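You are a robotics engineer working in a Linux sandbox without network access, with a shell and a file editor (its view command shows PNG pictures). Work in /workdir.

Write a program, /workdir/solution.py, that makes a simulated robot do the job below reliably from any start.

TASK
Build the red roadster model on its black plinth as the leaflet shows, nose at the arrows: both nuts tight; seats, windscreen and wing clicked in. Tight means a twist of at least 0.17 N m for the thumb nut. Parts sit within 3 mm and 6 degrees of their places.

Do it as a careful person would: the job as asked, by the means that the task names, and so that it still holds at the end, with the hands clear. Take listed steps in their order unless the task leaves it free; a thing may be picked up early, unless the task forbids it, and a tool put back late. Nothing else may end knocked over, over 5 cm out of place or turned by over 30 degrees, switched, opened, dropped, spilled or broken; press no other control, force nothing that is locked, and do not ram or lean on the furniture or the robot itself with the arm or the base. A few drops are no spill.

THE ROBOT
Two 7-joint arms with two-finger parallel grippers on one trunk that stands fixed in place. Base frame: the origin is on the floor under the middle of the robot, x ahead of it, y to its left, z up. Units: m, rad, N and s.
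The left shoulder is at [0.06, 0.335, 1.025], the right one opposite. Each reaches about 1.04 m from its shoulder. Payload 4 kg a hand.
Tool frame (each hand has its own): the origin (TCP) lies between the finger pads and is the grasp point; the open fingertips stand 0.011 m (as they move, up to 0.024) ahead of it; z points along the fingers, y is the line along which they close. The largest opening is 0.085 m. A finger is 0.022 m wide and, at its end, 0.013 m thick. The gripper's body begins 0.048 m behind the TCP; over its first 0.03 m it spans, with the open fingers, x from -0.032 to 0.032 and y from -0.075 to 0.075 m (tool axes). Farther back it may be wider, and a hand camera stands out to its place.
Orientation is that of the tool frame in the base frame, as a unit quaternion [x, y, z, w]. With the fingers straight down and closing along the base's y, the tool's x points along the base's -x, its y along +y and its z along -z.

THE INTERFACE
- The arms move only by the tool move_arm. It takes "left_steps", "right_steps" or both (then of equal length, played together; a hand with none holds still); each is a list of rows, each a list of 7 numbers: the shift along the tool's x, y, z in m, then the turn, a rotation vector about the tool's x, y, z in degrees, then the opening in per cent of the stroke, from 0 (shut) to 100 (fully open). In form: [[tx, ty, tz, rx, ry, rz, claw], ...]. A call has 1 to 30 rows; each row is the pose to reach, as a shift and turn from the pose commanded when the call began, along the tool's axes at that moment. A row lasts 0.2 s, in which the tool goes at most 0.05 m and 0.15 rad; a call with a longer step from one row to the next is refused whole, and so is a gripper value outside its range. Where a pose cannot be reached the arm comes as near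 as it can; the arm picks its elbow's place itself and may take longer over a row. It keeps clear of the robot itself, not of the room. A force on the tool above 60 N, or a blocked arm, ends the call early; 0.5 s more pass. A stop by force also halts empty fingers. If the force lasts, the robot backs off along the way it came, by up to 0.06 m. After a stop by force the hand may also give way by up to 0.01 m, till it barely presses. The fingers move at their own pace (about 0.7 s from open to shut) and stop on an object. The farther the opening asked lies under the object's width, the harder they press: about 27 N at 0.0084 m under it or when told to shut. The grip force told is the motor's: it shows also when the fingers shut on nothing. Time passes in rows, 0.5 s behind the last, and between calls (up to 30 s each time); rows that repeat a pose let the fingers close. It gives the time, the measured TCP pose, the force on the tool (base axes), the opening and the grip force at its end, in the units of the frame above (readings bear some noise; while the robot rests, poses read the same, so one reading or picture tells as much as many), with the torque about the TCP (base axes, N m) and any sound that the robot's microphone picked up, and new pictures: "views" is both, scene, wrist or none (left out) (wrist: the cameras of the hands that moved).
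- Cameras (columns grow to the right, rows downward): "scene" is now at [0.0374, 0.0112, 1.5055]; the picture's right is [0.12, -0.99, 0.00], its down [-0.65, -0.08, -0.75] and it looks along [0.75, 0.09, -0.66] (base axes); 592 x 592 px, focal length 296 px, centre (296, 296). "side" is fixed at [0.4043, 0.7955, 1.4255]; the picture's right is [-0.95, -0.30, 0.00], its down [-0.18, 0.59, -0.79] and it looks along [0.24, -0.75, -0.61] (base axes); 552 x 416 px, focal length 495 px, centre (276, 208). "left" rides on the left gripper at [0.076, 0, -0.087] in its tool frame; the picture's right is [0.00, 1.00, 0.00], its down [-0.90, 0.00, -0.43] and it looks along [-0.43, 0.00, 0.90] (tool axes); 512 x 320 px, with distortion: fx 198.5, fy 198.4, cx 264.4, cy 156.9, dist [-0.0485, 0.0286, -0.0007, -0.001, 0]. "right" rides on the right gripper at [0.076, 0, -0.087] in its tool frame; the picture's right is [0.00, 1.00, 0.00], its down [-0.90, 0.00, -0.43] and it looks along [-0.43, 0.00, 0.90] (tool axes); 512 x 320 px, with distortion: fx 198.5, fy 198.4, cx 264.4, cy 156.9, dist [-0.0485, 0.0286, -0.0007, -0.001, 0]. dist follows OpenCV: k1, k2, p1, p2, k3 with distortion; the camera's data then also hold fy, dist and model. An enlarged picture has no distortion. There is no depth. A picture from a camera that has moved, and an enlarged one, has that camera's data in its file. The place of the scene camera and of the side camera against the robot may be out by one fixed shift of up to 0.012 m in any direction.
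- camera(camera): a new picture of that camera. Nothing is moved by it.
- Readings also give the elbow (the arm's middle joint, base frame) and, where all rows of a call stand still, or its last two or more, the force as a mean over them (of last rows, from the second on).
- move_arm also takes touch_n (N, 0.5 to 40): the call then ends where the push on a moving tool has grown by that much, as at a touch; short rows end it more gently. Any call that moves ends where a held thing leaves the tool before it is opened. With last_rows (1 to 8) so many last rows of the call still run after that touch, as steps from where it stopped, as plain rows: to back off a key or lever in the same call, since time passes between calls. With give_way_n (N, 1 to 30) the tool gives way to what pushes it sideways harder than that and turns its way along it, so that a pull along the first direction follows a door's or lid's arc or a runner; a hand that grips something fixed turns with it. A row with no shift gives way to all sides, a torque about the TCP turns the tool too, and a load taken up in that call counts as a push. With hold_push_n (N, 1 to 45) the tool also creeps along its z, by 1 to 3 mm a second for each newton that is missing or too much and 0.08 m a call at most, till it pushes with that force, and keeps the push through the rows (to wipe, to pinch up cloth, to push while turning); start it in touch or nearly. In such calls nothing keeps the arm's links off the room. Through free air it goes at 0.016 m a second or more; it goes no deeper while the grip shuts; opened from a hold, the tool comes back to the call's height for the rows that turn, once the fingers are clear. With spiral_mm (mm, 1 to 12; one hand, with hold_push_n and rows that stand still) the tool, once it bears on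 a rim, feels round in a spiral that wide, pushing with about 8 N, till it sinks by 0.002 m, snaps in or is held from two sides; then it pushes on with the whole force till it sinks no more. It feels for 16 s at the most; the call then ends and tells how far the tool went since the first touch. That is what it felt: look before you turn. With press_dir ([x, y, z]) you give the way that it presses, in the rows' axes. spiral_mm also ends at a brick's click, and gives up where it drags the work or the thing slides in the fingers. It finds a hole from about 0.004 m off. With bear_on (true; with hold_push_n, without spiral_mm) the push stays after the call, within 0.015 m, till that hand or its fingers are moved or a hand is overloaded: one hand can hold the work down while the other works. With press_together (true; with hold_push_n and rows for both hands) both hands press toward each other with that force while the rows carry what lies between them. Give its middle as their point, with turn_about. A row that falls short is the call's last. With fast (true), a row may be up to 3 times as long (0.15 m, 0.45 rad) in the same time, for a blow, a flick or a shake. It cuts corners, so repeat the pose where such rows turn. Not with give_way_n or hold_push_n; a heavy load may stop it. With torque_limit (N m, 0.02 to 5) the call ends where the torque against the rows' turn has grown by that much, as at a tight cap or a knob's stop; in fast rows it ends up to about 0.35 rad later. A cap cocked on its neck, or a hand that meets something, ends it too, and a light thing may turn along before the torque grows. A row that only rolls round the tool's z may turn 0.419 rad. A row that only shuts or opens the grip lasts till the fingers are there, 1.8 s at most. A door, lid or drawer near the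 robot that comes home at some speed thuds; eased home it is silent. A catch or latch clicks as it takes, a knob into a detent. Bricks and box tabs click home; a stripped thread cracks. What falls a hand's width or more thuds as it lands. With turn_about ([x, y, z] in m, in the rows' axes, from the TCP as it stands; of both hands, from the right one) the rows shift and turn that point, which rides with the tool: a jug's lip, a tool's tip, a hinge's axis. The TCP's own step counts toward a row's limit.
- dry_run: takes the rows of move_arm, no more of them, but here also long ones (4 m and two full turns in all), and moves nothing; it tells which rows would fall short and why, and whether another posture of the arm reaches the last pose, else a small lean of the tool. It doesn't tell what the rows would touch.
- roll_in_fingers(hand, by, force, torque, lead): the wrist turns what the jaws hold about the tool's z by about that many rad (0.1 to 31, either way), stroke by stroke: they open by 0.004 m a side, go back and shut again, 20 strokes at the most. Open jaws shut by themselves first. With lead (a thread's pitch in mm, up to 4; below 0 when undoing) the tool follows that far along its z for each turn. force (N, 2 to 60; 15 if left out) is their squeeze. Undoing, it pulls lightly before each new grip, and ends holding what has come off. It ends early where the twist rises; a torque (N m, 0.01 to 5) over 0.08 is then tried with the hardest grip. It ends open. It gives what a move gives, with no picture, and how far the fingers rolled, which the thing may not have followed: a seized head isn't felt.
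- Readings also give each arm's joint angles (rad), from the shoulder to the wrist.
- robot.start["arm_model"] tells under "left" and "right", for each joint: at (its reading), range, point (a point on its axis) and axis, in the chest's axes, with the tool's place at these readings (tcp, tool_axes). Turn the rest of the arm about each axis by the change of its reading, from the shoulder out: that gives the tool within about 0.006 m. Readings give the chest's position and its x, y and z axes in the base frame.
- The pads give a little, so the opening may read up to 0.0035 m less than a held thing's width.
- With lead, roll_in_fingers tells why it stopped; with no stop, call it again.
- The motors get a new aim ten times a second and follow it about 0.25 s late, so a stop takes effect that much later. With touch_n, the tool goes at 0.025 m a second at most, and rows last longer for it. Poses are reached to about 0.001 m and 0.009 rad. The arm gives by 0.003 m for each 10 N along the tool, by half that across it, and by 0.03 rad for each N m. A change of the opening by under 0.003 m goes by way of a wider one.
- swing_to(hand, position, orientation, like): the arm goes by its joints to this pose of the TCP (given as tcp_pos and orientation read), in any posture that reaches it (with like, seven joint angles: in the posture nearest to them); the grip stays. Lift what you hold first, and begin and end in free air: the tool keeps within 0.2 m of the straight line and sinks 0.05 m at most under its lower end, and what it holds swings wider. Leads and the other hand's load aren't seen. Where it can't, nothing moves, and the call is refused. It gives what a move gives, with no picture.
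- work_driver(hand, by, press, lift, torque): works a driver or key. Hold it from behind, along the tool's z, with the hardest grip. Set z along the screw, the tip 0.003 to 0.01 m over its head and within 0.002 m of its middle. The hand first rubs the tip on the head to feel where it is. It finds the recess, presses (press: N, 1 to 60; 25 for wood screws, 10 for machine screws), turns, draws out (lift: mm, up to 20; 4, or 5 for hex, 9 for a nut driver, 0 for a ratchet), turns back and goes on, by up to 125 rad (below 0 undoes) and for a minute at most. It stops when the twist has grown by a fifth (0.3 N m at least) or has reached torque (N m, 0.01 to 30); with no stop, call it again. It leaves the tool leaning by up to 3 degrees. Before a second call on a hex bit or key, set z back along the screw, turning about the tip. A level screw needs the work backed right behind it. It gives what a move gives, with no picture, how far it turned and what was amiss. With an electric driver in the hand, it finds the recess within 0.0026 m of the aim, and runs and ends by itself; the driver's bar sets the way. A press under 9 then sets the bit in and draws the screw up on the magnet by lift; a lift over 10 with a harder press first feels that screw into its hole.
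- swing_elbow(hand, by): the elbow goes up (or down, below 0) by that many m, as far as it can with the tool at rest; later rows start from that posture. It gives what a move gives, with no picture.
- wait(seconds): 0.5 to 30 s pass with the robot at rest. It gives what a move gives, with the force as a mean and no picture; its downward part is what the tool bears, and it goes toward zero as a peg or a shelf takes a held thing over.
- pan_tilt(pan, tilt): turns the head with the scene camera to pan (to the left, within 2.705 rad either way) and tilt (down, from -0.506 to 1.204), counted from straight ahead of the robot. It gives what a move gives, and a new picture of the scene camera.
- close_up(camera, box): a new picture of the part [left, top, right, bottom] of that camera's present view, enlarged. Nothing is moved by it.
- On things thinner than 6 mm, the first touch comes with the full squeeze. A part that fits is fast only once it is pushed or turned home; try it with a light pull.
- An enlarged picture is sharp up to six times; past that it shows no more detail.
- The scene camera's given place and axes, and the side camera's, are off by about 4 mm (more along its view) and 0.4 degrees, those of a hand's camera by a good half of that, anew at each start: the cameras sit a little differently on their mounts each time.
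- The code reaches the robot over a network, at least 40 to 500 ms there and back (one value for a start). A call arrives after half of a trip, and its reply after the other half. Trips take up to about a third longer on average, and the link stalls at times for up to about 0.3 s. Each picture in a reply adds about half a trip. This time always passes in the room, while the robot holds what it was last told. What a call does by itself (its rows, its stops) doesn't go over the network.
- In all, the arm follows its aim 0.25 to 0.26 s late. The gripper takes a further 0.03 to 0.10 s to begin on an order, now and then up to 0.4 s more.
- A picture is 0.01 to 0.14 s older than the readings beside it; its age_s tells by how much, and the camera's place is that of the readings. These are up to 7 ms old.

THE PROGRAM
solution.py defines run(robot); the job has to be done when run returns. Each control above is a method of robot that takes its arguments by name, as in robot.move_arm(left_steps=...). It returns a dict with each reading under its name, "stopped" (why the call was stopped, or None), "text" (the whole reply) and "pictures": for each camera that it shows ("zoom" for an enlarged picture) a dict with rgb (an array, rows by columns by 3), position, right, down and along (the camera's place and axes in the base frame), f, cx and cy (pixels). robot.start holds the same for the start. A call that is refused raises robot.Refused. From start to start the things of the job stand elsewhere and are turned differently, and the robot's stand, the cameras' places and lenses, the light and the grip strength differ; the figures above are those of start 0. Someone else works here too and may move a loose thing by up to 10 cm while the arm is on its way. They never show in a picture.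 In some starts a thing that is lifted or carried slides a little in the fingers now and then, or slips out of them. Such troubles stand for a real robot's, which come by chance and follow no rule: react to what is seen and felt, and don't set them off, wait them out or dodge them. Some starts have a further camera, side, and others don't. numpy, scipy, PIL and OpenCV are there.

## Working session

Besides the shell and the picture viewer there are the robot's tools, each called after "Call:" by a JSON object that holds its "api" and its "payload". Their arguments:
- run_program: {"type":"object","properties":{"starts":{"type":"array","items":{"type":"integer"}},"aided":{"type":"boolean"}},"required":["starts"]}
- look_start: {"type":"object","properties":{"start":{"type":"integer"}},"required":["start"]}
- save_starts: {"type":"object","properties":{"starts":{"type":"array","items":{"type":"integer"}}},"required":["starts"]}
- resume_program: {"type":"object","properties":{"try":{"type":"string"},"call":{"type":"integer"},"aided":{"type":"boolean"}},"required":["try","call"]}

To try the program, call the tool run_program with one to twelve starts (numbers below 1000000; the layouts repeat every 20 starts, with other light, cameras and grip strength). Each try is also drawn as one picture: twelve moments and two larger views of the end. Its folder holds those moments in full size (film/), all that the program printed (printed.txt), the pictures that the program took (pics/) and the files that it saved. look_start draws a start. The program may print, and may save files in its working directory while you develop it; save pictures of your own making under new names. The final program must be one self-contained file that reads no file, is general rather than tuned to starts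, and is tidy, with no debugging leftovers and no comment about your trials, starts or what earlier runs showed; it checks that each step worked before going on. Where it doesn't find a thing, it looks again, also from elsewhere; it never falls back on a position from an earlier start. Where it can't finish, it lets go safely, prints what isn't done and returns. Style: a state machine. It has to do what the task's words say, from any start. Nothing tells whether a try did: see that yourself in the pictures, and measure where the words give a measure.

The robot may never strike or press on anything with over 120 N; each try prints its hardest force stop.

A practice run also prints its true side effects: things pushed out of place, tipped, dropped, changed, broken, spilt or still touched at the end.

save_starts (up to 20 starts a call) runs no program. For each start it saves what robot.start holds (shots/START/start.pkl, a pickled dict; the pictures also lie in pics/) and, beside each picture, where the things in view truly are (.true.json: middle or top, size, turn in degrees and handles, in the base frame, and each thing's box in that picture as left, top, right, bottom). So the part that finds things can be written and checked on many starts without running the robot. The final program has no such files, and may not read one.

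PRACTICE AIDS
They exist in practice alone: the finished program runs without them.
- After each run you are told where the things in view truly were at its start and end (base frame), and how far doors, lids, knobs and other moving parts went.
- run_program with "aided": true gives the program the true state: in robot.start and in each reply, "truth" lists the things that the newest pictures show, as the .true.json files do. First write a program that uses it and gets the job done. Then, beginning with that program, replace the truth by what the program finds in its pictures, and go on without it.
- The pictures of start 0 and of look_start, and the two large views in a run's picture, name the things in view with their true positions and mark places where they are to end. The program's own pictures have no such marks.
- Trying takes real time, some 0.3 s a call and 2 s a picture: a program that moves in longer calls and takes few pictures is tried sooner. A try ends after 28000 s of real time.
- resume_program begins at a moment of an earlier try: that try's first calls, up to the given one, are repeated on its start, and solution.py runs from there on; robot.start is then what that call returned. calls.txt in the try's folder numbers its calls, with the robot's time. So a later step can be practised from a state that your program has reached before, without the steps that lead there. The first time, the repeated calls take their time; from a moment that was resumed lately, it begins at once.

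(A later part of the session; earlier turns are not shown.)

```bash
cd /workdir && ls -la . src dev && wc -l src/* dev/*.py && ls runs
```

```text
.:
total 92
drwxr-xr-x  8 agent agent  4096 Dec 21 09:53 .
drwxr-xr-x 22 root  root   4096 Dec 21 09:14 ..
drwxr-xr-x  3 agent agent  4096 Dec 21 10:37 dev
drwxr-xr-x  2 agent agent  4096 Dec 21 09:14 pics
drwxr-xr-x 10 agent agent  4096 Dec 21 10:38 runs
drwxr-xr-x 22 agent agent  4096 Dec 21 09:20 shots
-rw-r--r--  1 agent agent 60877 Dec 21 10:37 solution.py
drwxr-xr-x  2 agent agent  4096 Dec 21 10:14 src
drwxr-xr-x  3 agent agent  4096 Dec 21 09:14 start0

dev:
total 84
drwxr-xr-x 3 agent agent 4096 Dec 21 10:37 .
drwxr-xr-x 8 agent agent 4096 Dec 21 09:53 ..
drwxr-xr-x 2 agent agent 4096 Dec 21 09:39 __pycache__
-rw-r--r-- 1 agent agent 9488 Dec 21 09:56 b_parts_0.tpl
-rw-r--r-- 1 agent agent 5600 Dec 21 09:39 base.py
-rw-r--r-- 1 agent agent  519 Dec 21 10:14 build.py
-rw-r--r-- 1 agent agent  224 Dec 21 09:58 cal0.npy
-rw-r--r-- 1 agent agent 2828 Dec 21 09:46 cal0.py
-rw-r--r-- 1 agent agent  224 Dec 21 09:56 cal0_old.npy
-rw-r--r-- 1 agent agent 1918 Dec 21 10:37 fine.py
-rw-r--r-- 1 agent agent  634 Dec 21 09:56 gfit.py
-rw-r--r-- 1 agent agent 1578 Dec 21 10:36 load.py
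-rw-r--r-- 1 agent agent 3605 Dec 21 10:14 log.py
-rw-r--r-- 1 agent agent  638 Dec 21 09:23 mont.py
-rw-r--r-- 1 agent agent 1717 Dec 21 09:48 ortho.py
-rw-r--r-- 1 agent agent 6776 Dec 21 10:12 pfit.py
-rw-r--r-- 1 agent agent 3417 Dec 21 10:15 under.py

src:
total 72
drwxr-xr-x 2 agent agent  4096 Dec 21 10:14 .
drwxr-xr-x 8 agent agent  4096 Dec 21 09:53 ..
-rw-r--r-- 1 agent agent 10670 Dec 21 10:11 a_geometry.py
-rw-r--r-- 1 agent agent 11537 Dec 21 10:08 b_parts.tpl
-rw-r--r-- 1 agent agent 13435 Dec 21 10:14 c_vision.py
-rw-r--r-- 1 agent agent  8214 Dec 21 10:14 d_robot.py
-rw-r--r-- 1 agent agent  3806 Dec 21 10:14 e_kit.py
-rw-r--r-- 1 agent agent  7934 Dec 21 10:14 f_work.py
  251 src/a_geometry.py
  223 src/b_parts.tpl
  265 src/c_vision.py
  185 src/d_robot.py
   87 src/e_kit.py
  155 src/f_work.py
  115 dev/base.py
   13 dev/build.py
   53 dev/cal0.py
   27 dev/fine.py
   11 dev/gfit.py
   23 dev/load.py
   48 dev/log.py
   15 dev/mont.py
   28 dev/ortho.py
  105 dev/pfit.py
   53 dev/under.py
 1657 total
002_start0
003_start0
004_start0
005_start0
006_start0
007_start1
007_start2
007_start3
```

```bash
cd /workdir && cat src/a_geometry.py src/b_parts.tpl
```

```text
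"""Builds the roadster model on its plinth.

Every part is known by its shape alone. The head camera proposes where a part lies, a hand
camera measures it by fitting the shape's edges, and the same fit tells how the part sits in
the fingers, where its place on the car is, and whether it has arrived there.

Lengths are in mm and angles in degrees. A pose is a 4 x 4 matrix. The frame of every part is
that of the car: x to the nose, y to the car's left, z up.
"""
import functools
import itertools
from dataclasses import dataclass, field

import cv2
import numpy as np
from scipy.ndimage import distance_transform_edt
from scipy.spatial import ConvexHull
from scipy.spatial.transform import Rotation

# ---------------------------------------------------------------------------------------------
# Poses
# ---------------------------------------------------------------------------------------------

UP = np.array([0.0, 0.0, 1.0])


def unit(v):
    v = np.asarray(v, float)
    return v / np.maximum(np.linalg.norm(v, axis=-1, keepdims=True), 1e-12)


def frame(axes, origin):
    pose = np.eye(4)
    pose[:3, :3], pose[:3, 3] = axes, origin
    return pose


def shift(x=0.0, y=0.0, z=0.0):
    return frame(np.eye(3), (x, y, z))


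def turn(x=0.0, y=0.0, z=0.0):
    """The turn by a rotation vector."""
    return frame(cv2.Rodrigues(np.radians([x, y, z]))[0], (0, 0, 0))


def step(six):
    """The pose that shifts by six[:3] and turns by the rotation vector six[3:]."""
    return shift(*six[:3]) @ turn(*six[3:])


def as_step(pose):
    return np.r_[pose[:3, 3], Rotation.from_matrix(pose[:3, :3]).as_rotvec(degrees=True)]


def inverse(pose):
    return frame(pose[:3, :3].T, -pose[:3, :3].T @ pose[:3, 3])


def carry(pose, points):
    return np.asarray(points, float) @ pose[:3, :3].T + pose[:3, 3]


def apart(a, b, at=(0, 0, 0)):
    """How far two poses of a thing differ: mm at its point `at`, and degrees."""
    return (float(np.linalg.norm(carry(a, at) - carry(b, at))),
            float(np.linalg.norm(as_step(inverse(a) @ b)[3:])))


def heading(v):
    return float(np.degrees(np.arctan2(v[1], v[0])))


# ---------------------------------------------------------------------------------------------
# Shapes
# ---------------------------------------------------------------------------------------------

RED, DARK, GREY, ORANGE, BROWN, CHROME = range(6)


class Solid:
    """A convex body: the hull of some points, grown all round by a radius."""

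    def __init__(self, points, colour, radius=0.0):
        self.points, self.colour, self.radius = np.array(points, float), colour, radius

    def hull(self):
        """The bounding planes, and the edges as (corner, corner, normal, normal)."""
        hull = ConvexHull(self.points)
        normals, edges = hull.equations[:, :3], []
        for face, (corners, neighbours) in enumerate(zip(hull.simplices, hull.neighbors)):
            for k, other in enumerate(neighbours):
                if face < other and normals[face] @ normals[other] < 0.99999:
                    edges.append((corners[k - 1], corners[k - 2], normals[face], normals[other]))
        keep = np.unique(hull.equations.round(4), axis=0, return_index=True)[1]
        return hull.equations[keep] - [0, 0, 0, self.radius], edges


class Mark:
    """A line drawn on a surface, or the rim of a hole in it."""

    def __init__(self, points, normal=UP):
        self.points, self.normal = np.array(points, float), np.array(normal, float)


def box(x0, x1, y0, y1, z0, z1, colour, radius=0.0):
    spans = [(min(a, b) + radius, max(a, b) - radius) for a, b in ((x0, x1), (y0, y1), (z0, z1))]
    return Solid(list(itertools.product(*spans)), colour, radius)


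def circle(centre, radius, axis=2, n=24):
    angles = np.linspace(0, 2 * np.pi, n + 1)
    points = np.tile(np.array(centre, float), (n + 1, 1))
    points[:, axis - 2] += radius * np.cos(angles)
    points[:, axis - 1] += radius * np.sin(angles)
    return points


def lathe(centre, axis, rings, colour, n=24):
    """A turned body; rings are (place along the axis, radius)."""
    return Solid(np.vstack([circle(centre + at * np.eye(3)[axis], radius, axis, n)[1:]
                            for at, radius in rings]), colour)


def loft(sections, colour):
    return [Solid(np.vstack(pair), colour) for pair in zip(sections, sections[1:])]


def tube(path, radius, colour):
    """A round rod, bent in one plane."""
    path = np.array(path, float)
    legs = unit(np.diff(path, axis=0))
    normal = unit(np.cross(legs[0], legs[1]))
    before, after = np.vstack([legs[:1], legs]), np.vstack([legs, legs[-1:]])
    mitres = np.cross(normal, before + after) / (1 + (before * after).sum(1, keepdims=True))
    ring = circle((0, 0, 0), radius, n=14)[1:]
    return loft([at + ring[:, :1] * normal + ring[:, 1:2] * mitre
                 for at, mitre in zip(path, mitres)], colour)


def outline(x0, x1, y0, y1, z0, z1=None):
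    z1 = z0 if z1 is None else z1
    return Mark([(x0, y0, z0), (x1, y0, z1), (x1, y1, z1), (x0, y1, z0), (x0, y0, z0)])


class Shape:
    """Solids and marks, with points sampled along every edge that can show in a picture."""

    def __init__(self, solids, marks=(), spacing=1.5):
        self.solids, self.marks = solids, marks
        hulls = [solid.hull() for solid in solids]
        self.planes = np.vstack([planes for planes, _ in hulls])
        self.starts = np.cumsum([0] + [len(planes) for planes, _ in hulls[:-1]])
        lines, first = [], 0
        for solid, (_, edges) in zip(solids, hulls):
            lines += [(first + i, first + j, *n1, *n2, solid.radius, solid.colour, n1 @ n2 < 0.6)
                      for i, j, n1, n2 in edges]
            first += len(solid.points)
        for mark in marks:
            lines += [(first + i, first + i + 1, *mark.normal, *mark.normal, 0, CHROME, True)
                      for i in range(len(mark.points) - 1)]
            first += len(mark.points)
        points = np.vstack([piece.points for piece in (*solids, *marks)])
        lines = np.array(lines, float)
        ends = lines[:, :2].astype(int)
        lengths = np.linalg.norm(points[ends[:, 1]] - points[ends[:, 0]], axis=1)
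        counts = np.where(lengths < 0.3, 0, np.ceil(lengths / spacing)).astype(int)
        share = np.concatenate([(np.arange(n) + 0.5) / max(n, 1) for n in counts])[:, None]
        lines, ends = np.repeat(lines, counts, 0), np.repeat(ends, counts, 0)
        at = points[ends[:, 0]] * (1 - share) + points[ends[:, 1]] * share
        n1, n2, radius = lines[:, 2:5], lines[:, 5:8], lines[:, 8:9]
        bare = (np.all(n1 == n2, axis=1) | (np.minimum(self.gap(at + (radius + 0.4) * n1),
                                                       self.gap(at + (radius + 0.4) * n2)) > 0.3))
        self.ends, self.share, self.at = ends[bare], share[bare], at[bare]
        self.tangent = unit(points[self.ends[:, 1]] - points[self.ends[:, 0]])
        self.n1, self.n2, self.radius = n1[bare], n2[bare], radius[bare]
        self.colour, self.crease = lines[bare, 9].astype(int), lines[bare, 10] > 0
        self.skin = self.at + self.radius * unit(self.n1 + self.n2)
        self.hull = self.skin[ConvexHull(self.skin).vertices]
        self.centre, self.size = (self.hull.min(0) + self.hull.max(0)) / 2, np.ptp(self.hull, axis=0)
        self.bounds = box(*np.c_[self.hull.min(0), self.hull.max(0)].ravel(), DARK).points

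    def gap(self, points):
        """About how far each point is from the shape; below zero inside it."""
        heights = points @ self.planes[:, :3].T + self.planes[:, 3]
        return np.maximum.reduceat(heights, self.starts, axis=1).min(axis=1)

    def hides(self, points, eye):
        """Whether the shape lies between each point and the eye."""
        rays = eye - points
        aside = np.linalg.norm(np.cross(unit(rays), self.centre - eye), axis=1)
        if not np.any(aside < np.linalg.norm(self.size) / 2):
            return np.zeros(len(points), bool)
        height = points @ self.planes[:, :3].T + self.planes[:, 3]
        slope = rays @ self.planes[:, :3].T
        slope[np.abs(slope) < 1e-9] = 1e-9
        cross = -height / slope
        enter = np.maximum.reduceat(np.where(slope < 0, cross, 0.0), self.starts, axis=1)
        leave = np.minimum.reduceat(np.where(slope > 0, cross, 1.0), self.starts, axis=1)
        return (enter < leave).any(axis=1)

    def edges_seen(self, eye, screens=()):
        """The edge points that an eye sees; screens are (shape, pose) in this shape's frame."""
        sight = unit(eye - self.at)
        facing1, facing2 = (self.n1 * sight).sum(1), (self.n2 * sight).sum(1)
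        rim = facing1 * facing2 < 0
        index = np.flatnonzero(rim | (self.crease & (np.minimum(facing1, facing2) > 0.12)))
        rim, sight, tangent = rim[index], sight[index], self.tangent[index]
        mean = unit(self.n1[index] + self.n2[index])
        across = np.cross(tangent, sight)
        long_enough = np.linalg.norm(across, axis=1) > 0.25
        across = unit(across) * np.sign((across * mean).sum(1, keepdims=True))
        outward = np.where(rim[:, None], across, mean)
        points = self.at[index] + self.radius[index] * outward
        probes = points + outward * (0.3 + 0.5 * self.radius[index]) + 0.3 * sight
        seen = long_enough & ~self.hides(probes, eye)
        for shape, pose in screens:
            back = inverse(pose)
            seen[seen] = ~shape.hides(carry(back, probes[seen]), carry(back, eye))
        weight = np.where(rim, 1.0, 0.6 / (1 + 3 * self.radius[index, 0]))
        return Edges(index[seen], points[seen], tangent[seen], outward[seen], rim[seen],
                     weight[seen])


def clearance(one, pose, other, other_pose, enough=10.0):
    """About how far two shapes are from each other, up to `enough`; below zero if they overlap."""
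    least = enough
    for a, b, into in ((one, other, inverse(other_pose) @ pose), (other, one, inverse(pose) @ other_pose)):
        points = carry(into, a.skin)
        points = points[np.all(np.abs(points - b.centre) < b.size / 2 + enough, axis=1)]
        if len(points):
            least = min(least, b.gap(points).min())
    return float(least)


@dataclass
class Edges:
    index: np.ndarray
    points: np.ndarray
    tangent: np.ndarray
    outward: np.ndarray
    rim: np.ndarray
    weight: np.ndarray

    def pick(self, which):
        return Edges(*(values[which] for values in vars(self).values()))

    def some(self, count):
        """An even choice of so many points at most."""
        total = len(self.index)
        return self.pick(np.linspace(0, total - 1, min(count, total)).astype(int))


# ---------------------------------------------------------------------------------------------
# The kit
# ---------------------------------------------------------------------------------------------

def plinth_shape():
    length, width, stud, collar, collar_top = $159.59, $71.54, $66.92, $10.85, $6.09
    shank, thread, top = $2.92, $2.97, $71.19
    base, tip, middle, half = $130.79, $155.27, $58.04, $10.2
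    solids = [box(-length, length, -width, width, -12, 0, DARK, 0.8)]
    for x in (-stud, stud):
        solids += [lathe((x, 0, 0), 2, [(0, collar), (collar_top, collar)], DARK),
                   lathe((x, 0, 0), 2, [(collar_top, shank), (56, shank)], CHROME),
                   lathe((x, 0, 0), 2, [(56, thread), (top - 1.5, thread), (top, 1.7)], CHROME)]
    arrows = [Mark([(base, y - half, 0), (tip, y, 0), (base, y + half, 0), (base, y - half, 0)])
              for y in (-middle, middle)]
    return Shape(solids, arrows, spacing=2.0)


def pin(x, y, z0, z1, radius):
    return lathe((x, y, 0), 2, [(z0, radius), (z1 - 1.5, radius), (z1, radius - 1.3)], CHROME, 12)


def rib(x0, x1, y0, y1, top):
    return Solid(np.vstack([box(x0, x1, y0, y1, 4, top - 1.2, GREY).points,
                            box(x0 + 1.2, x1 - 1.2, y0 + 1.2, y1 - 1.2, 4, top, GREY).points]), GREY)


def pan_shape():
    strip, sill, block, nose, deck, seat = $27.87, $53.8, $21.77, $27.34, $24.94, $24
    fork_in, fork_out, fork_top, hole = $22.42, $27.42, $23.09, $3.43
    solids = [box($-142.94, $142.77, -strip, strip, 0, 4, GREY, 0.4),
              box($-60.14, $61.52, -sill, sill, 0, 4, GREY, 0.4),
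              box($34.66, $78.39, -block, block, 4, deck, GREY, 0.8),
              box($-76.12, $-42.29, -block, block, 4, deck, GREY, 0.8),
              box($115.47, $142.19, -nose, nose, 4, deck, DARK, 0.8),
              box($-142.83, $-102.15, -nose, nose, 4, deck, DARK, 0.8),
              pin($121.43, 0, deck, 31, 3), pin($-108.25, 0, deck, 31, 3),
              rib($-22.29, $6.92, -2.2, 2.2, $10.98)]
    for side in (1, -1):
        solids += [pin($49.55, side * $43.88, 4, $13.26, 3), pin($-51.2, side * $43.88, 4, $13.28, 3),
                   pin($26.59, side * $31.91, 4, $12.36, 2.4),
                   rib($-25.25, $-9.33, side * seat - 4.2, side * seat + 4.2, $10.01)]
        for axle in ($91.41, $-88.11):
            y0, y1 = side * fork_in, side * fork_out
            solids += [box(axle - 7.6, axle + 7.6, y0, y1, 4, $13.65, GREY)]
            solids += [Solid([(axle + way * dx, y, z) for y in (y0, y1) for dx, z in
                              ((2.7, 12), (2.7, fork_top - 4), (5, fork_top), (7.6, fork_top),
                               (7.6, 12))], GREY) for way in (1, -1)]
    return Shape(solids, [Mark(circle((x, 0, deck), hole)) for x in ($66.49, $-67.2)], spacing=2.0)


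def wheels_shape():
    inner, outer, tyre, bevel, sleeve, grip = $46.95, $61.91, $21.93, $2.01, $21.63, $5.92
    solids = [lathe((0, 0, 0), 1, [(-inner, 2.3), (inner, 2.3)], CHROME, 16),
              lathe((0, 0, 0), 1, [(-sleeve, grip - 2), (3 - sleeve, grip), (sleeve - 3, grip),
                                   (sleeve, grip - 2)], DARK, 16)]
    for side in (1, -1):
        rings = [(inner, tyre - bevel), (inner + 2, tyre), (outer - 2, tyre), (outer, tyre - bevel)]
        solids.append(lathe((0, 0, 0), 1, [(side * y, r) for y, r in rings], DARK, 40))
    return Shape(solids)


def dashboard_shape():
    half, width, top, slot, gap = $6.88, $45.21, $42.87, $20.35, $2.28
    x, y, z = $-13, $23.97, $32.96
    solids = [box(-half, half, -width, width, 0, top, DARK, 1.2)]
    solids += tube(circle((x, y, z), $9.19, 0, 12), 1.3, ORANGE)
    return Shape(solids, [outline(-gap, gap, -slot, slot, top),
                          Mark(circle((-half, 0, $35.64), 3.2, 0, 12), (-1, 0, 0))])


def console_shape():
    half, width, high = $24.84, $5.87, $20.69
    profile = [(-half, 0), (half, 0), (half, high), ($15.59, high), (-half, $14.86)]
    x, z = $4.5, $23
    return Shape([Solid([(x, y, z) for x, z in profile for y in (-width, width)], DARK),
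                  lathe((x, 0, z), 2, [(-2.1, 0.8), (-0.9, 2.1), (0.9, 2.1), (2.1, 0.8)], CHROME, 10)], spacing=1.0)


def seat_shape():
    width, back, head = $14.41, $14.32, $7.84
    return Shape([box($-16.2, $18.58, -width, width, 0, $10.57, ORANGE, 1.8),
                  box($-17.12, $-6.25, -back, back, 8, $41.38, ORANGE, 2.5),
                  box($-18.07, $-9.33, -head, head, 39, $52.42, ORANGE, 2.3)], spacing=1.0)


def panel(profile, width, crown):
    """A curved body panel from (x, height of its sides)."""
    return loft([[(x, -width, 0), (x, width, 0)]
                 + [(x, k * width, z + crown * (1 - k * k)) for k in (-1, -0.5, 0, 0.5, 1)]
                 for x, z in profile], RED)


def bonnet_shape():
    profile = [($-58.43, $20.12), (-25, $22.09), (0, $23.2), (12, $21.43), (24, $20.47), (35, $15.26),
               (45, $9.17), ($51.79, $3.83)]
    x, radius, top = $-26, $12.92, $29.68
    return Shape(panel(profile, $27.91, $2.16) + [lathe((x, 0, 0), 2, [(15, radius), (top, radius)], RED)],
                 [Mark(circle((x, 0, top), $3.41))])


def deck_shape():
    profile = [($-51.18, $16.04), (-47, $20.1), (-42, $22.55), (-25, $25.13), (0, $26.87), (12, $26.81),
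               (30, $24.44), ($52.52, $21.91)]
    x, radius, top = $26.57, $12.79, $29.77
    hoop_x, hoop_y, hoop_z, hoop_r, slot = $46.52, $19.96, $23.62, $2.88, $2.82
    marks = [Mark(circle((x, 0, top), $3.4)), outline($-41.56, $-24.97, -slot, slot, $24.98, $27.3)]
    marks += [Mark(circle((hoop_x, y, hoop_z), hoop_r, n=16)) for y in (-hoop_y, hoop_y)]
    return Shape(panel(profile, $27.96, $2.26) + [lathe((x, 0, 0), 2, [(15, radius), (top, radius)], RED)],
                 marks)


def nut_shape():
    radius, top = $12.04, $10.33
    return Shape([lathe((0, 0, 0), 2, [(0, radius), (top, radius)], GREY, 32)],
                 [Mark(circle((0, 0, top), $3.4))], spacing=1.0)


def flank_shape(side):
    """side is 1 for the left flank and -1 for the right one."""
    inner, door, rear, front, arch, arch_z = 27.5, $45.97, $-42.21, $33.3, $25.56, $12.09
    axles = ($-89.14, $90.68)
    # x, underside, inner top, top, outermost y
    table = np.array([($-146.07, $3.73, $37.11, $38.36, $45.28), (-141, $3.29, $41.77, $43.05, $52.45),
                      (-133, $1.4, $44.39, $46.34, $56.98), (-115, 0, $46.31, $48.89, $61.2),
                      (-100, 0, $47.45, $53.5, $61.27), (-89, 0, $47.77, $52.33, $64.57),
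                      (-75, 0, $46.87, $53.66, $60.81), (-63, 0, $45.01, $47.09, $61.09),
                      (-42, 0, $42.87, $44.6, $59.19), (-20, 0, 40, $41.39, $57.49), (0, 0, 40, $40.61, $56.81),
                      (18, 0, 40, $41.05, $57.33), (34, 0, $41.05, $42.77, $58), (66, 0, $42.73, $45.28, $60.09),
                      (80, 0, $43.58, $48.57, $60.93), (91, 0, $43.85, $48.69, $63.36),
                      (104, 0, $42.49, $45.66, $62.92), (117, 0, $39.24, $40.53, $59.49),
                      (128, $1.02, $35.55, $36.78, $56.11), (137, $2.82, $30.41, $32.25, $51.61),
                      ($143.74, $4.03, $25.2, $24.98, $41.05)])
    tuck, low, high, ridge, shoulder_y, shoulder_z = $1.88, $0.18, $0.79, $0.62, $0.95, $0.86

    def section(x, wall, arched):
        under, inner_top, top, outer = (np.interp(x, table[:, 0], column) for column in table.T[1:])
        span, height = outer - inner, top - under
        points = [(outer - tuck, under), (outer, under + low * height), (outer, under + high * height),
                  (inner + shoulder_y * span, under + shoulder_z * height),
                  (inner + ridge * span, top), (wall, inner_top if wall == inner else top), (wall, under)]
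        rise = arch_z + np.sqrt(max(arch ** 2 - min((x - a) ** 2 for a in axles), 0)) if arched else 0
        return [(x, side * y, max(z, rise)) for y, z in points]

    stations = table[:, 0]
    runs = [([*stations[:3], axles[0] - arch], inner, False), ([axles[0] + arch, rear], inner, False),
            ([rear, *stations[9:12], front], door, False), ([front, 50, axles[1] - arch], inner, False),
            ([axles[1] + arch, *stations[-3:]], inner, False)]
    runs += [(a - arch * np.cos(np.linspace(0, np.pi, 11)), inner, True) for a in axles]
    return Shape([solid for xs, wall, arched in runs
                  for solid in loft([section(x, wall, arched) for x in xs], RED)], spacing=2.0)


def windscreen_shape():
    """The origin is under the sill, above the middle of the tab."""
    sill, width = $3.6, $44.95
    (x0, y0, z0), (x1, y1, z1) = ($-0.58, $43.74, $2.92), ($-19.17, $37.64, $25.1)
    corners = np.array([(x0, y0, z0), (x1, y1, z1), (x1, -y1, z1), (x0, -y0, z0)])
    glass = Solid(np.vstack([corners - (0.5, 0, 0), corners + (0.5, 0, 0)]), DARK)
    return Shape([box(-sill, sill, -width, width, 0, $2.7, DARK, 0.3), glass, *tube(corners, $1.4, DARK),
                  box(-1.7, 1.7, -19.5, 19.5, -9, 0, DARK)])


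def wing_shape():
    """The origin is on the top of the blade."""
    chord, span, plate, outer = $10.86, $48.29, $12.76, $50.21
    solids = [box(-chord, chord, -span, span, -$4.03, 0, DARK, 1.7),
              box(-7.3, 7.3, -2.3, 2.3, -29, -3, DARK, 0.4)]
    solids += [box(-plate, plate, side * (outer - 2.2), side * outer, -$8.21, $3.67, RED, 0.9)
               for side in (1, -1)]
    return Shape(solids)


def hoop_shape():
    """The origin is in the middle of the top bar."""
    half, bend = $20.1, $8
    quarter = [(half - bend * (1 - np.sin(a)), -bend * (1 - np.cos(a)))
               for a in np.linspace(0, np.pi / 2, 5)] + [(half, -33)]
    path = [(0, -y, z) for y, z in quarter[::-1]] + [(0, y, z) for y, z in quarter]
    return Shape(tube(path, $2.1, CHROME), spacing=1.0)


def hoop_stand_shape():
    half, width, top, hole = $7.86, $29.95, $12.18, $20.12
    return Shape([box(-half, half, -width, width, 0, top, BROWN, 0.5)],
                 [Mark(circle((0, y, top), 2.9, n=16)) for y in (-hole, hole)])


def windscreen_stand_shape():
    half, width, top = $10.78, $21.99, $9.75
    return Shape([box(-half, half, -width, width, 0, top, BROWN, 0.5)])


def wing_stand_shape():
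    half, width, top = $15.01, $11.95, $12.39
    return Shape([box(-half, half, -width, width, 0, top, BROWN, 0.5)])


def fingertip(opening):
    """How far the fingers' ends stand ahead of the TCP."""
    return np.sqrt(57.5 ** 2 - (opening / 2 - 5.5) ** 2) - 33


@functools.cache
def fingers_shape(opening):
    """The two fingers with their links, in the tool frame."""
    pad, tip = opening / 2, fingertip(opening)
    links = [(11, [(0, 0), (11, 0), (14, -20), (14, -38), (0, -38)]),
             (14, [(7, -19), (14, -19), (32, -47), (32, -57), (5, -50)]),
             (20, [(1, -42), (13, -39), (32, -57), (62 - pad, -80 - tip), (7 - pad, -80 - tip)])]
    return Shape([Solid([(x, side * (pad + y), tip + z) for x in (-half, half) for y, z in corners], DARK)
                  for side in (1, -1) for half, corners in links], spacing=2.5)


@functools.cache
def palm_shape():
    """The gripper's body with its camera and the wrist, in the tool frame."""
    return Shape([box(-38, 38, -42, 42, -150, -62, DARK), box(-20, 20, -65, 65, -110, -72, DARK),
                  box(30, 100, -16, 16, -125, -78, DARK), box(-58, -30, -20, 20, -145, -98, DARK),
                  box(30, 78, -50, 50, -195, -145, GREY),
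                  lathe((0, 0, 0), 2, [(-350, 50), (-150, 50)], GREY, 8)], spacing=6.0)
```

```bash
cd /workdir && cat src/c_vision.py src/d_robot.py
```

```text
# ---------------------------------------------------------------------------------------------
# Pictures
# ---------------------------------------------------------------------------------------------

def camera_pose(picture):
    """The pose that the robot gives for a picture's camera: x right, y down, z ahead."""
    u, _, vt = np.linalg.svd(np.stack([picture[k] for k in ("right", "down", "along")], axis=1))
    return frame(u @ vt, 1000 * np.asarray(picture["position"], float))


def sample(image, uv):
    flat = uv.reshape(-1, 2).astype(np.float32)
    padded = np.vstack([flat, np.zeros((-len(flat) % 1000, 2), np.float32)]).reshape(-1, 1000, 2)
    values = cv2.remap(image, padded, None, cv2.INTER_LINEAR, borderMode=cv2.BORDER_CONSTANT)
    return values.reshape(padded.size // 2, -1)[:len(flat)].reshape(*uv.shape[:-1], -1)


def stitch(tiles):
    """One picture from overlapping close-ups of the same view, evened out in brightness."""
    if len(tiles) == 1:
        return tiles[0]
    f, size = max(tile["f"] for tile in tiles), np.array(tiles[0]["rgb"].shape[1::-1])
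    centres = np.array([(tile["cx"], tile["cy"]) for tile in tiles])
    scales = np.array([[f / tile["f"]] for tile in tiles])
    centre = (centres * scales).max(axis=0)
    whole = tuple(np.ceil(centre + ((size - centres) * scales).max(axis=0)).astype(int))
    ramps = [np.minimum(np.arange(n), np.arange(n)[::-1]).clip(0.01, 12) for n in size]
    feather = np.outer(ramps[1], ramps[0]).astype(np.float32)
    total, weights = np.zeros((*whole[::-1], 3), np.float32), np.zeros(whole[::-1], np.float32)
    for tile, own, scale in zip(tiles, centres, scales):
        warp = np.c_[scale * np.eye(2), centre - 0.5 - scale * (own - 0.5)]
        rgb = cv2.warpAffine(tile["rgb"].astype(np.float32), warp, whole, flags=cv2.INTER_CUBIC,
                             borderMode=cv2.BORDER_REPLICATE)
        weight = cv2.warpAffine(feather, warp, whole)
        both = (weight > 1) & (weights > 1)
        if both.any():
            rgb *= (total[both] / weights[both, None]).mean() / max(rgb[both].mean(), 1)
        total += rgb * weight[..., None]
        weights += weight
    gaps = weights < 1e-3
    rgb = total / np.maximum(weights, 1e-3)[..., None]
    nearest = distance_transform_edt(gaps, return_distances=False, return_indices=True)
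    return {**tiles[0], "rgb": rgb[tuple(nearest)].clip(0), "f": f, "cx": centre[0], "cy": centre[1]}


class View:
    """An enlarged picture. Its screens are the (shape, pose) that may hide what is looked for."""

    def __init__(self, picture, camera):
        self.rgb, self.given, self.camera = picture["rgb"], camera_pose(picture), camera
        self.screens = []
        self.f, self.centre = picture["f"], np.array([picture["cx"], picture["cy"]]) - 0.5
        self.limits = np.array(self.rgb.shape[1::-1]) - 1
        tones = cv2.GaussianBlur(np.log(self.rgb.astype(np.float32) + 25), (0, 0), 0.9)
        light = tones.mean(axis=2, keepdims=True)
        tones = light + 2 * (tones - light)
        self.slopes = [cv2.Sobel(tones, -1, dx, 1 - dx, scale=0.125) for dx in (1, 0)]
        self.grain = float(np.median(np.linalg.norm(self.slopes[0], axis=2)))
        self.maps = {}

    @property
    def pose(self):
        return self.given @ self.camera.mount

    def pixels(self, local):
        """Where points given in the camera's frame show."""
        return local[..., :2] / np.maximum(local[..., 2:], 1.0) * self.f + self.centre

    def project(self, points):
        return self.pixels(carry(inverse(self.pose), points))

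    def on_level(self, uv, height):
        """The points at a given height that show at some pixels."""
        uv = np.asarray(uv, float)
        rays = np.concatenate([(uv - self.centre) / self.f, np.ones_like(uv[..., :1])], axis=-1)
        rays, eye = rays @ self.pose[:3, :3].T, self.pose[:3, 3]
        return eye + rays * (height - eye[2]) / np.minimum(rays[..., 2:], -1e-6)

    def shows(self, uv, margin=3):
        return np.all((uv >= margin) & (uv <= self.limits - margin), axis=-1)

    def edges(self, shape, pose, camera=None):
        """The edge points in this picture of a shape at a pose."""
        back, camera = inverse(pose), self.pose if camera is None else camera
        screens = [(other, back @ place) for other, place in self.screens]
        edges = shape.edges_seen(carry(back, camera[:3, 3]), screens)
        return edges.pick(self.shows(self.pixels(carry(inverse(camera) @ pose, edges.points))))

    def trace(self, edges, to_camera):
        """The pixels of edge points, the directions across them, and the pixels to a mm."""
        local = carry(to_camera, edges.points)
        uv = self.pixels(local)
        along = unit(self.pixels(carry(to_camera, edges.points + 0.1 * edges.tangent)) - uv)
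        return uv, along[:, ::-1] * [1, -1], self.f / local[:, 2]

    def strength(self, uv, across):
        """How strongly the picture changes across a direction, and not along it."""
        dx, dy = self.slopes if uv is None else (sample(slope, uv) for slope in self.slopes)
        nx, ny = across[..., :1], across[..., 1:]
        return np.maximum(np.linalg.norm(dx * nx + dy * ny, axis=-1)
                          - np.linalg.norm(dx * ny - dy * nx, axis=-1), 0)

    def clarity(self, strength):
        """An edge's strength as a figure from 0 to 1."""
        return strength ** 2 / (strength ** 2 + (0.035 + 1.5 * self.grain) ** 2)

    def edges_near(self, uv, across, reach):
        """For each point, the offsets (px) and clarities of the best edges on a line across."""
        offsets = np.arange(-np.ceil(reach) - 1, np.ceil(reach) + 1.1, 0.5)
        line = uv[:, None] + offsets[:, None] * across[:, None]
        aside = 1.5 * across[:, None, ::-1] * [1, -1]
        level = np.mean([self.strength(line + k * aside, across[:, None]) for k in (-1, 1)], axis=0)
        before, here, after = level[:, :-4], level[:, 2:-2], level[:, 4:]
        peak = (here >= level[:, 1:-3]) & (here > level[:, 3:-1])
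        finer = np.clip(0.5 * (after - before) / np.maximum(2 * here - before - after, 1e-9), -1, 1)
        best = np.argsort(-np.where(peak, here, 0), axis=1)[:, :5]
        return (np.take_along_axis(offsets[2:-2] + finer, best, 1),
                np.take_along_axis(np.where(peak, self.clarity(here), 0), best, 1))

    def edge_maps(self, slack):
        """For each of eight directions, the clearest edge within `slack` px of each pixel."""
        if "sharp" not in self.maps:
            ways = circle((0, 0, 0), 1, n=16)[:8, :2].astype(np.float32)
            self.maps["sharp"] = [self.clarity(self.strength(None, way)) for way in ways]
        if slack not in self.maps:
            disc = cv2.getStructuringElement(cv2.MORPH_ELLIPSE, (2 * slack + 1,) * 2)
            self.maps[slack] = np.stack([cv2.GaussianBlur(cv2.dilate(sharp, disc), (0, 0), slack / 2)
                                         for sharp in self.maps["sharp"]])
        return self.maps[slack]

    def cells(self, poses, points):
        """The rows and columns at which some points of a thing show in each of many poses."""
        poses = (inverse(self.pose) @ poses).astype(np.float32)
        local = points.astype(np.float32) @ poses[:, :3, :3].swapaxes(1, 2) + poses[:, None, :3, 3]
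        uv = np.rint(self.pixels(local)).clip(0, self.limits).astype(int)
        return uv[..., 1], uv[..., 0]

    def rate(self, edges, pose, poses, slack):
        """How well edges seen at one pose are met, within `slack` mm, at each of many near it."""
        _, across, scale = self.trace(edges, inverse(self.pose) @ pose)
        ways = np.rint(np.arctan2(across[:, 1], across[:, 0]) / np.pi * 8).astype(int) % 8
        maps = self.edge_maps(int(np.clip(round(0.7 * slack * np.median(scale)), 1, 8)))
        return maps[(ways, *self.cells(poses, edges.points))] @ edges.weight / edges.weight.sum()


@dataclass
class Fit:
    pose: np.ndarray
    score: float
    count: int
    doubt: np.ndarray

    @property
    def worth(self):
        """The share of edge points that are met, marked down where few of them show."""
        return self.score * self.count / (self.count + 10)


def align(shape, views, arrange, spread, reach):
    """Finds the figures x that lay the shape's edges on those of the pictures.

    arrange(x, view) gives the poses of the shape and of the camera; x is expected within
    `spread` of zero, and edges within `reach` mm of where they show for x = 0. Returns x,
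    the share of edge points that are met, their number, and how unsure each figure is.
    """
    spread = np.asarray(spread, float)
    x = np.zeros(len(spread))

    def to_camera(x, view):
        pose, camera = arrange(x, view)
        return inverse(camera) @ pose

    information, score, count = np.diag(spread ** -2.0), 0.0, 0
    for wide in (reach, max(reach / 2.5, 0.8), 0.8):
        rows = []
        for view in views:
            edges = view.edges(shape, *arrange(x, view))
            if len(edges.index) < 3:
                continue
            uv, across, scale = view.trace(edges, to_camera(x, view))
            offsets, clarity = view.edges_near(uv, across, max(wide * np.median(scale), 3))
            rates = [((view.pixels(carry(to_camera(x + 0.01 * e, view), edges.points)) - uv)
                      * across).sum(1) / 0.01 for e in np.eye(len(x))]
            rows.append((offsets, clarity, np.stack(rates, 1), scale, edges.weight))
        if not rows:
            return x, 0.0, 0, spread
        offsets, clarity, rates, scale, weight = (np.concatenate(column) for column in zip(*rows))
        noise = np.hypot(0.15 * scale, 0.5)[:, None]
        change = np.zeros(len(x))
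        for blur in np.geomspace(wide / 1.6, wide / 5, 8):
            misses = offsets - (rates @ change)[:, None]
            belief = clarity * np.exp(-0.5 * (misses / np.hypot(blur * scale, 0.5)[:, None]) ** 2)
            belief /= belief.sum(1, keepdims=True) + 0.15
            belief *= 0.1 * weight[:, None] / noise ** 2
            information = (rates.T * belief.sum(1)) @ rates + np.diag(spread ** -2.0)
            pull = rates.T @ (belief * offsets).sum(1) - x / spread ** 2
            change = np.linalg.solve(information, pull)
        x = x + change
        misses = offsets - (rates @ change)[:, None]
        met = (clarity * np.exp(-0.5 * (misses / (2 * noise)) ** 2)).max(axis=1)
        score, count = float(np.average(met, weights=weight)), len(met)
    return x, score, count, np.sqrt(np.diag(np.linalg.inv(information)))


def fit_near(shape, views, pose, spread, pivot, reach=2.0):
    """The shape's pose close to a given one; `spread` counts in the frame `pivot`."""
    def moved(x):
        return pivot @ step(x) @ inverse(pivot) @ pose

    x, *quality = align(shape, views, lambda x, view: (moved(x), view.pose), spread, reach)
    return Fit(moved(x), *quality)


def fit_around(shape, views, pose, spread, pivot, leeway):
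    """Like fit_near, but first tries all steps up to `leeway`, in mm and degrees."""
    best = fit_near(shape, views, pose, spread, pivot)
    edges = views[-1].edges(shape, pose).some(90)
    if len(edges.index) < 10:
        return best
    lever = np.linalg.norm(carry(inverse(pivot) @ pose, edges.points), axis=1).mean()
    spans = np.array(leeway, float) * np.repeat([1, np.radians(lever)], 3)
    slack = max(1.2, (np.prod(2 * spans[spans > 0]) / 12000) ** (1 / np.count_nonzero(spans)))
    steps = np.array(list(itertools.product(*(
        np.linspace(-limit, limit, 2 * int(np.ceil(span / slack)) + 1)
        for limit, span in zip(leeway, spans)))))
    moves = np.tile(np.eye(4), (len(steps), 1, 1))
    moves[:, :3, :3] = Rotation.from_rotvec(steps[:, 3:], degrees=True).as_matrix()
    moves[:, :3, 3] = steps[:, :3]
    poses = pivot @ moves @ inverse(pivot) @ pose
    ratings = views[-1].rate(edges, pose, poses, slack)
    for start in distinct(poses, ratings, shape, 3, 2.5):
        fit = fit_near(shape, views, start, spread, start @ inverse(pose) @ pivot, max(2.0, slack))
        if fit.worth > 1.04 * best.worth:
            best = fit
    return best


def distinct(poses, ratings, shape, count, distance):
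    """The best rated poses that lie some distance from each other."""
    marks = shape.centre + np.vstack([np.diag(shape.size), -np.diag(shape.size)]) / 2
    order = np.argsort(-ratings)[:2000]
    places = marks @ poses[order, :3, :3].swapaxes(1, 2) + poses[order, None, :3, 3]
    chosen = []
    while len(order) and len(chosen) < count:
        chosen.append(poses[order[0]])
        far = np.linalg.norm(places - places[0], axis=2).max(axis=1) > distance
        order, places = order[far], places[far]
    return chosen


def calibrate(shape, pose, views, reach):
    """Finds the pose of a level shape together with how each camera truly sits on its mount."""
    cameras = list(dict.fromkeys(view.camera for view in views))

    def arrange(x, view):
        first = 6 + 6 * cameras.index(view.camera)
        return pose @ step(x[:6]), view.pose @ step(x[first:first + 6])

    spread = np.concatenate([(10, 10, 10, 0.001, 0.001, 2)] + [camera.spread for camera in cameras])
    x, *quality = align(shape, views, arrange, spread, reach)
    for camera, change in zip(cameras, x[6:].reshape(-1, 6)):
        camera.mount = camera.mount @ step(change)
    return Fit(pose @ step(x[:6]), *quality)


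# ---------------------------------------------------------------------------------------------
# The robot
# ---------------------------------------------------------------------------------------------

FULLY_OPEN = 85.0
WRIST_TO_TCP, UPPER_ARM, FOREARM = 309.5, 421.0, 314.0
LONGEST_REACH, WIDEST_TWIST, SHARPEST_BEND = 727.0, 140.0, 108.0
HANGING = turn(x=180)


class Link:
    """The robot's controls, with the latest readings."""

    def __init__(self, robot):
        self.robot, self.readings = robot, dict(robot.start)

    def call(self, control, **arguments):
        reply = getattr(self.robot, control)(**arguments)
        self.readings.update(reply)
        return reply


class Camera:
    """A camera. `given()` is its pose as the robot has it, `mount` the error of that pose."""

    def __init__(self, link, name, given, doubt):
        self.link, self.name, self.given = link, name, given
        self.mount, self.spread = np.eye(4), np.repeat(doubt, 3)
        picture = link.robot.start["pictures"][name]
        self.f, self.centre = picture["f"], np.array([picture["cx"], picture["cy"]])
        self.bulge = picture.get("dist", (0, 0))[:2]
        self.size = np.array(picture["rgb"].shape[1::-1])

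    @property
    def pose(self):
        return self.given() @ self.mount

    def look(self, points, detail):
        """A view of some points with at least `detail` pixels to the mm, if the lens allows."""
        local = carry(inverse(self.pose), points)
        depth = np.maximum(local[:, 2:], 30.0)
        rays = local[:, :2] / depth
        off = np.minimum((rays ** 2).sum(1, keepdims=True), 2.0)
        uv = rays * (1 + self.bulge[0] * off + self.bulge[1] * off ** 2) * self.f + self.centre
        low, high = uv.min(0).clip(0, self.size - 20), uv.max(0).clip(20, self.size)
        extent = np.maximum(high - low, 1) / self.size
        counts = np.ceil(extent * np.clip(detail * np.median(depth) / self.f, 1, 5.5) - 0.02)
        counts = np.maximum(counts, 1).astype(int)
        span = self.size * np.clip(np.max(extent / (0.94 * counts + 0.06)), 1 / 6, 1)
        tiles = []
        for place in itertools.product(*map(range, counts)):
            middle = (low + high) / 2 + 0.94 * span * (place - (counts - 1) / 2)
            corner = (middle - span / 2).clip(0, self.size - span)
            window = [int(round(edge)) for edge in (*corner, *(corner + span))]
            tiles.append(self.link.call("close_up", camera=self.name, box=window)["pictures"]["zoom"])
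        return View(stitch(tiles), self)


def attitude(pose):
    """A tool's lean from hanging straight down, as a rotation vector, and the heading of its x."""
    axis = np.cross(-UP, pose[:3, 2])
    lean = unit(axis) * np.degrees(np.arctan2(np.linalg.norm(axis), -pose[2, 2]))
    return lean, heading(turn(*-lean)[:3, :3] @ pose[:3, 0])


def tool_pose(position, lean, yaw):
    return shift(*position) @ turn(*lean) @ turn(z=yaw) @ HANGING


def wrapped(angle):
    return (angle + 180) % 360 - 180


class Arm:
    """An arm with its gripper and camera."""

    def __init__(self, link, name):
        self.link, self.name, self.side = link, name, 1 if name == "left" else -1
        model, chest = link.robot.start["arm_model"][name], link.readings["chest position"]
        self.shoulder = 1000 * (np.array(chest) + model["point"][1])
        self.wrist_way = -np.sign(np.dot(model["axis"][6], model["tool_axes"][2]))
        self.aim = FULLY_OPEN
        self.eye = inverse(self.pose) @ camera_pose(link.robot.start["pictures"][name])
        self.camera = Camera(link, name, lambda: self.pose @ self.eye, (2.5, 0.3))

    def reading(self, what):
        return self.link.readings[f"{self.name}_{what}"]

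    @property
    def pose(self):
        return frame(Rotation.from_quat(self.reading("orientation")).as_matrix(),
                     1000 * np.array(self.reading("tcp_pos")))

    @property
    def opening(self):
        return 1000 * self.reading("opening")

    @property
    def force(self):
        return np.array(self.reading("contact_force"))

    def span(self, pose):
        """The line from the shoulder to the wrist."""
        return carry(pose, (0, 0, -WRIST_TO_TCP)) - self.shoulder

    def twist(self, pose):
        """How far the wrist is turned from having its camera face away from the shoulder."""
        return wrapped(attitude(pose)[1] - heading(self.span(pose)))

    def reaches(self, pose):
        span = self.span(pose)
        length = np.linalg.norm(span)
        if not 300 < length < LONGEST_REACH or abs(self.twist(pose)) > WIDEST_TWIST:
            return False
        along = (length ** 2 + FOREARM ** 2 - UPPER_ARM ** 2) / (2 * length)
        upward = unit(UP - span * span[2] / length ** 2)
        forearm = unit(span / length * along - upward * np.sqrt(FOREARM ** 2 - along ** 2))
        return forearm @ pose[:3, 2] > np.cos(np.radians(SHARPEST_BEND))

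    def strain(self, pose):
        """How awkward a pose is for the arm; about 1 near each of its limits."""
        return (self.twist(pose) / WIDEST_TWIST) ** 4 + np.exp(
            (np.linalg.norm(self.span(pose)) - LONGEST_REACH) / 20)

    def within_reach(self, pose):
        """The pose itself, or one drawn level towards the shoulder if it lies too far."""
        span = self.span(pose)
        excess = np.linalg.norm(span[:2]) - np.sqrt((LONGEST_REACH + 1) ** 2 - span[2] ** 2)
        return shift(*(-max(excess, 0) * unit(span[:2]))) @ pose

    def path(self, goals, pace):
        """Poses a row apart through some goals, never turning the wrist past its stop."""
        here, poses = self.pose, []
        joint = self.wrist_way * np.degrees(self.reading("joint angles")[6])
        twist = joint + wrapped(self.twist(here) - joint)
        for goal in goals:
            (lean, yaw), (to_lean, to_yaw) = attitude(here), attitude(goal)
            swing = wrapped(to_yaw - yaw)
            if abs(swing) > 30:
                unwound = self.twist(goal) - twist + wrapped(heading(self.span(goal)) - heading(self.span(here)))
                swing = unwound + wrapped(swing - unwound)
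            way = goal[:3, 3] - here[:3, 3]
            rows = max(np.linalg.norm(way) / pace, (np.linalg.norm(to_lean - lean) + abs(swing)) / 8)
            paces = np.ones(int(np.ceil(rows)) + 1 if rows > 1 else 1)
            paces[[0, -1]] = 0.5
            poses += [tool_pose(here[:3, 3] + share * way, lean + share * (to_lean - lean),
                                yaw + share * swing) for share in np.cumsum(paces) / paces.sum()]
            here, twist = goal, twist + swing - wrapped(heading(self.span(goal)) - heading(self.span(here)))
        return [self.within_reach(pose) for pose in poses]

    def play(self, poses, **options):
        """Runs through poses, one to a row, and returns the reply that ends it."""
        start = self.pose
        for first in range(0, len(poses), 30):
            chunk = poses[first:first + 30]
            steps = [as_step(inverse(start) @ pose) for pose in chunk]
            rows = [[*map(float, six[:3] / 1000), *map(float, six[3:]), self.aim / 0.85] for six in steps]
            reply = self.link.call("move_arm", **{f"{self.name}_steps": rows}, **options)
            if reply["stopped"]:
                break
            start = chunk[-1]
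        return reply

    def move(self, *goals, pace=40.0, rest=1, **options):
        poses = self.path(goals, pace)
        return self.play(poses + poses[-1:] * rest, **options)

    def settle(self, goal, points, within):
        """Moves, and corrects until some points that ride on the tool are where they should be."""
        for _ in range(4):
            reply = self.move(goal, pace=10)
            miss = np.linalg.norm(carry(self.pose, points) - carry(goal, points), axis=-1).max()
            if reply["stopped"] or miss < within:
                break
        return reply

    def set_fingers(self, opening):
        self.aim = float(np.clip(opening, 0, FULLY_OPEN))
        return self.play([self.pose])

    def fingers(self):
        """The fingers as they stand now, as a shape and its pose."""
        return fingers_shape(round(self.opening)), self.pose
```

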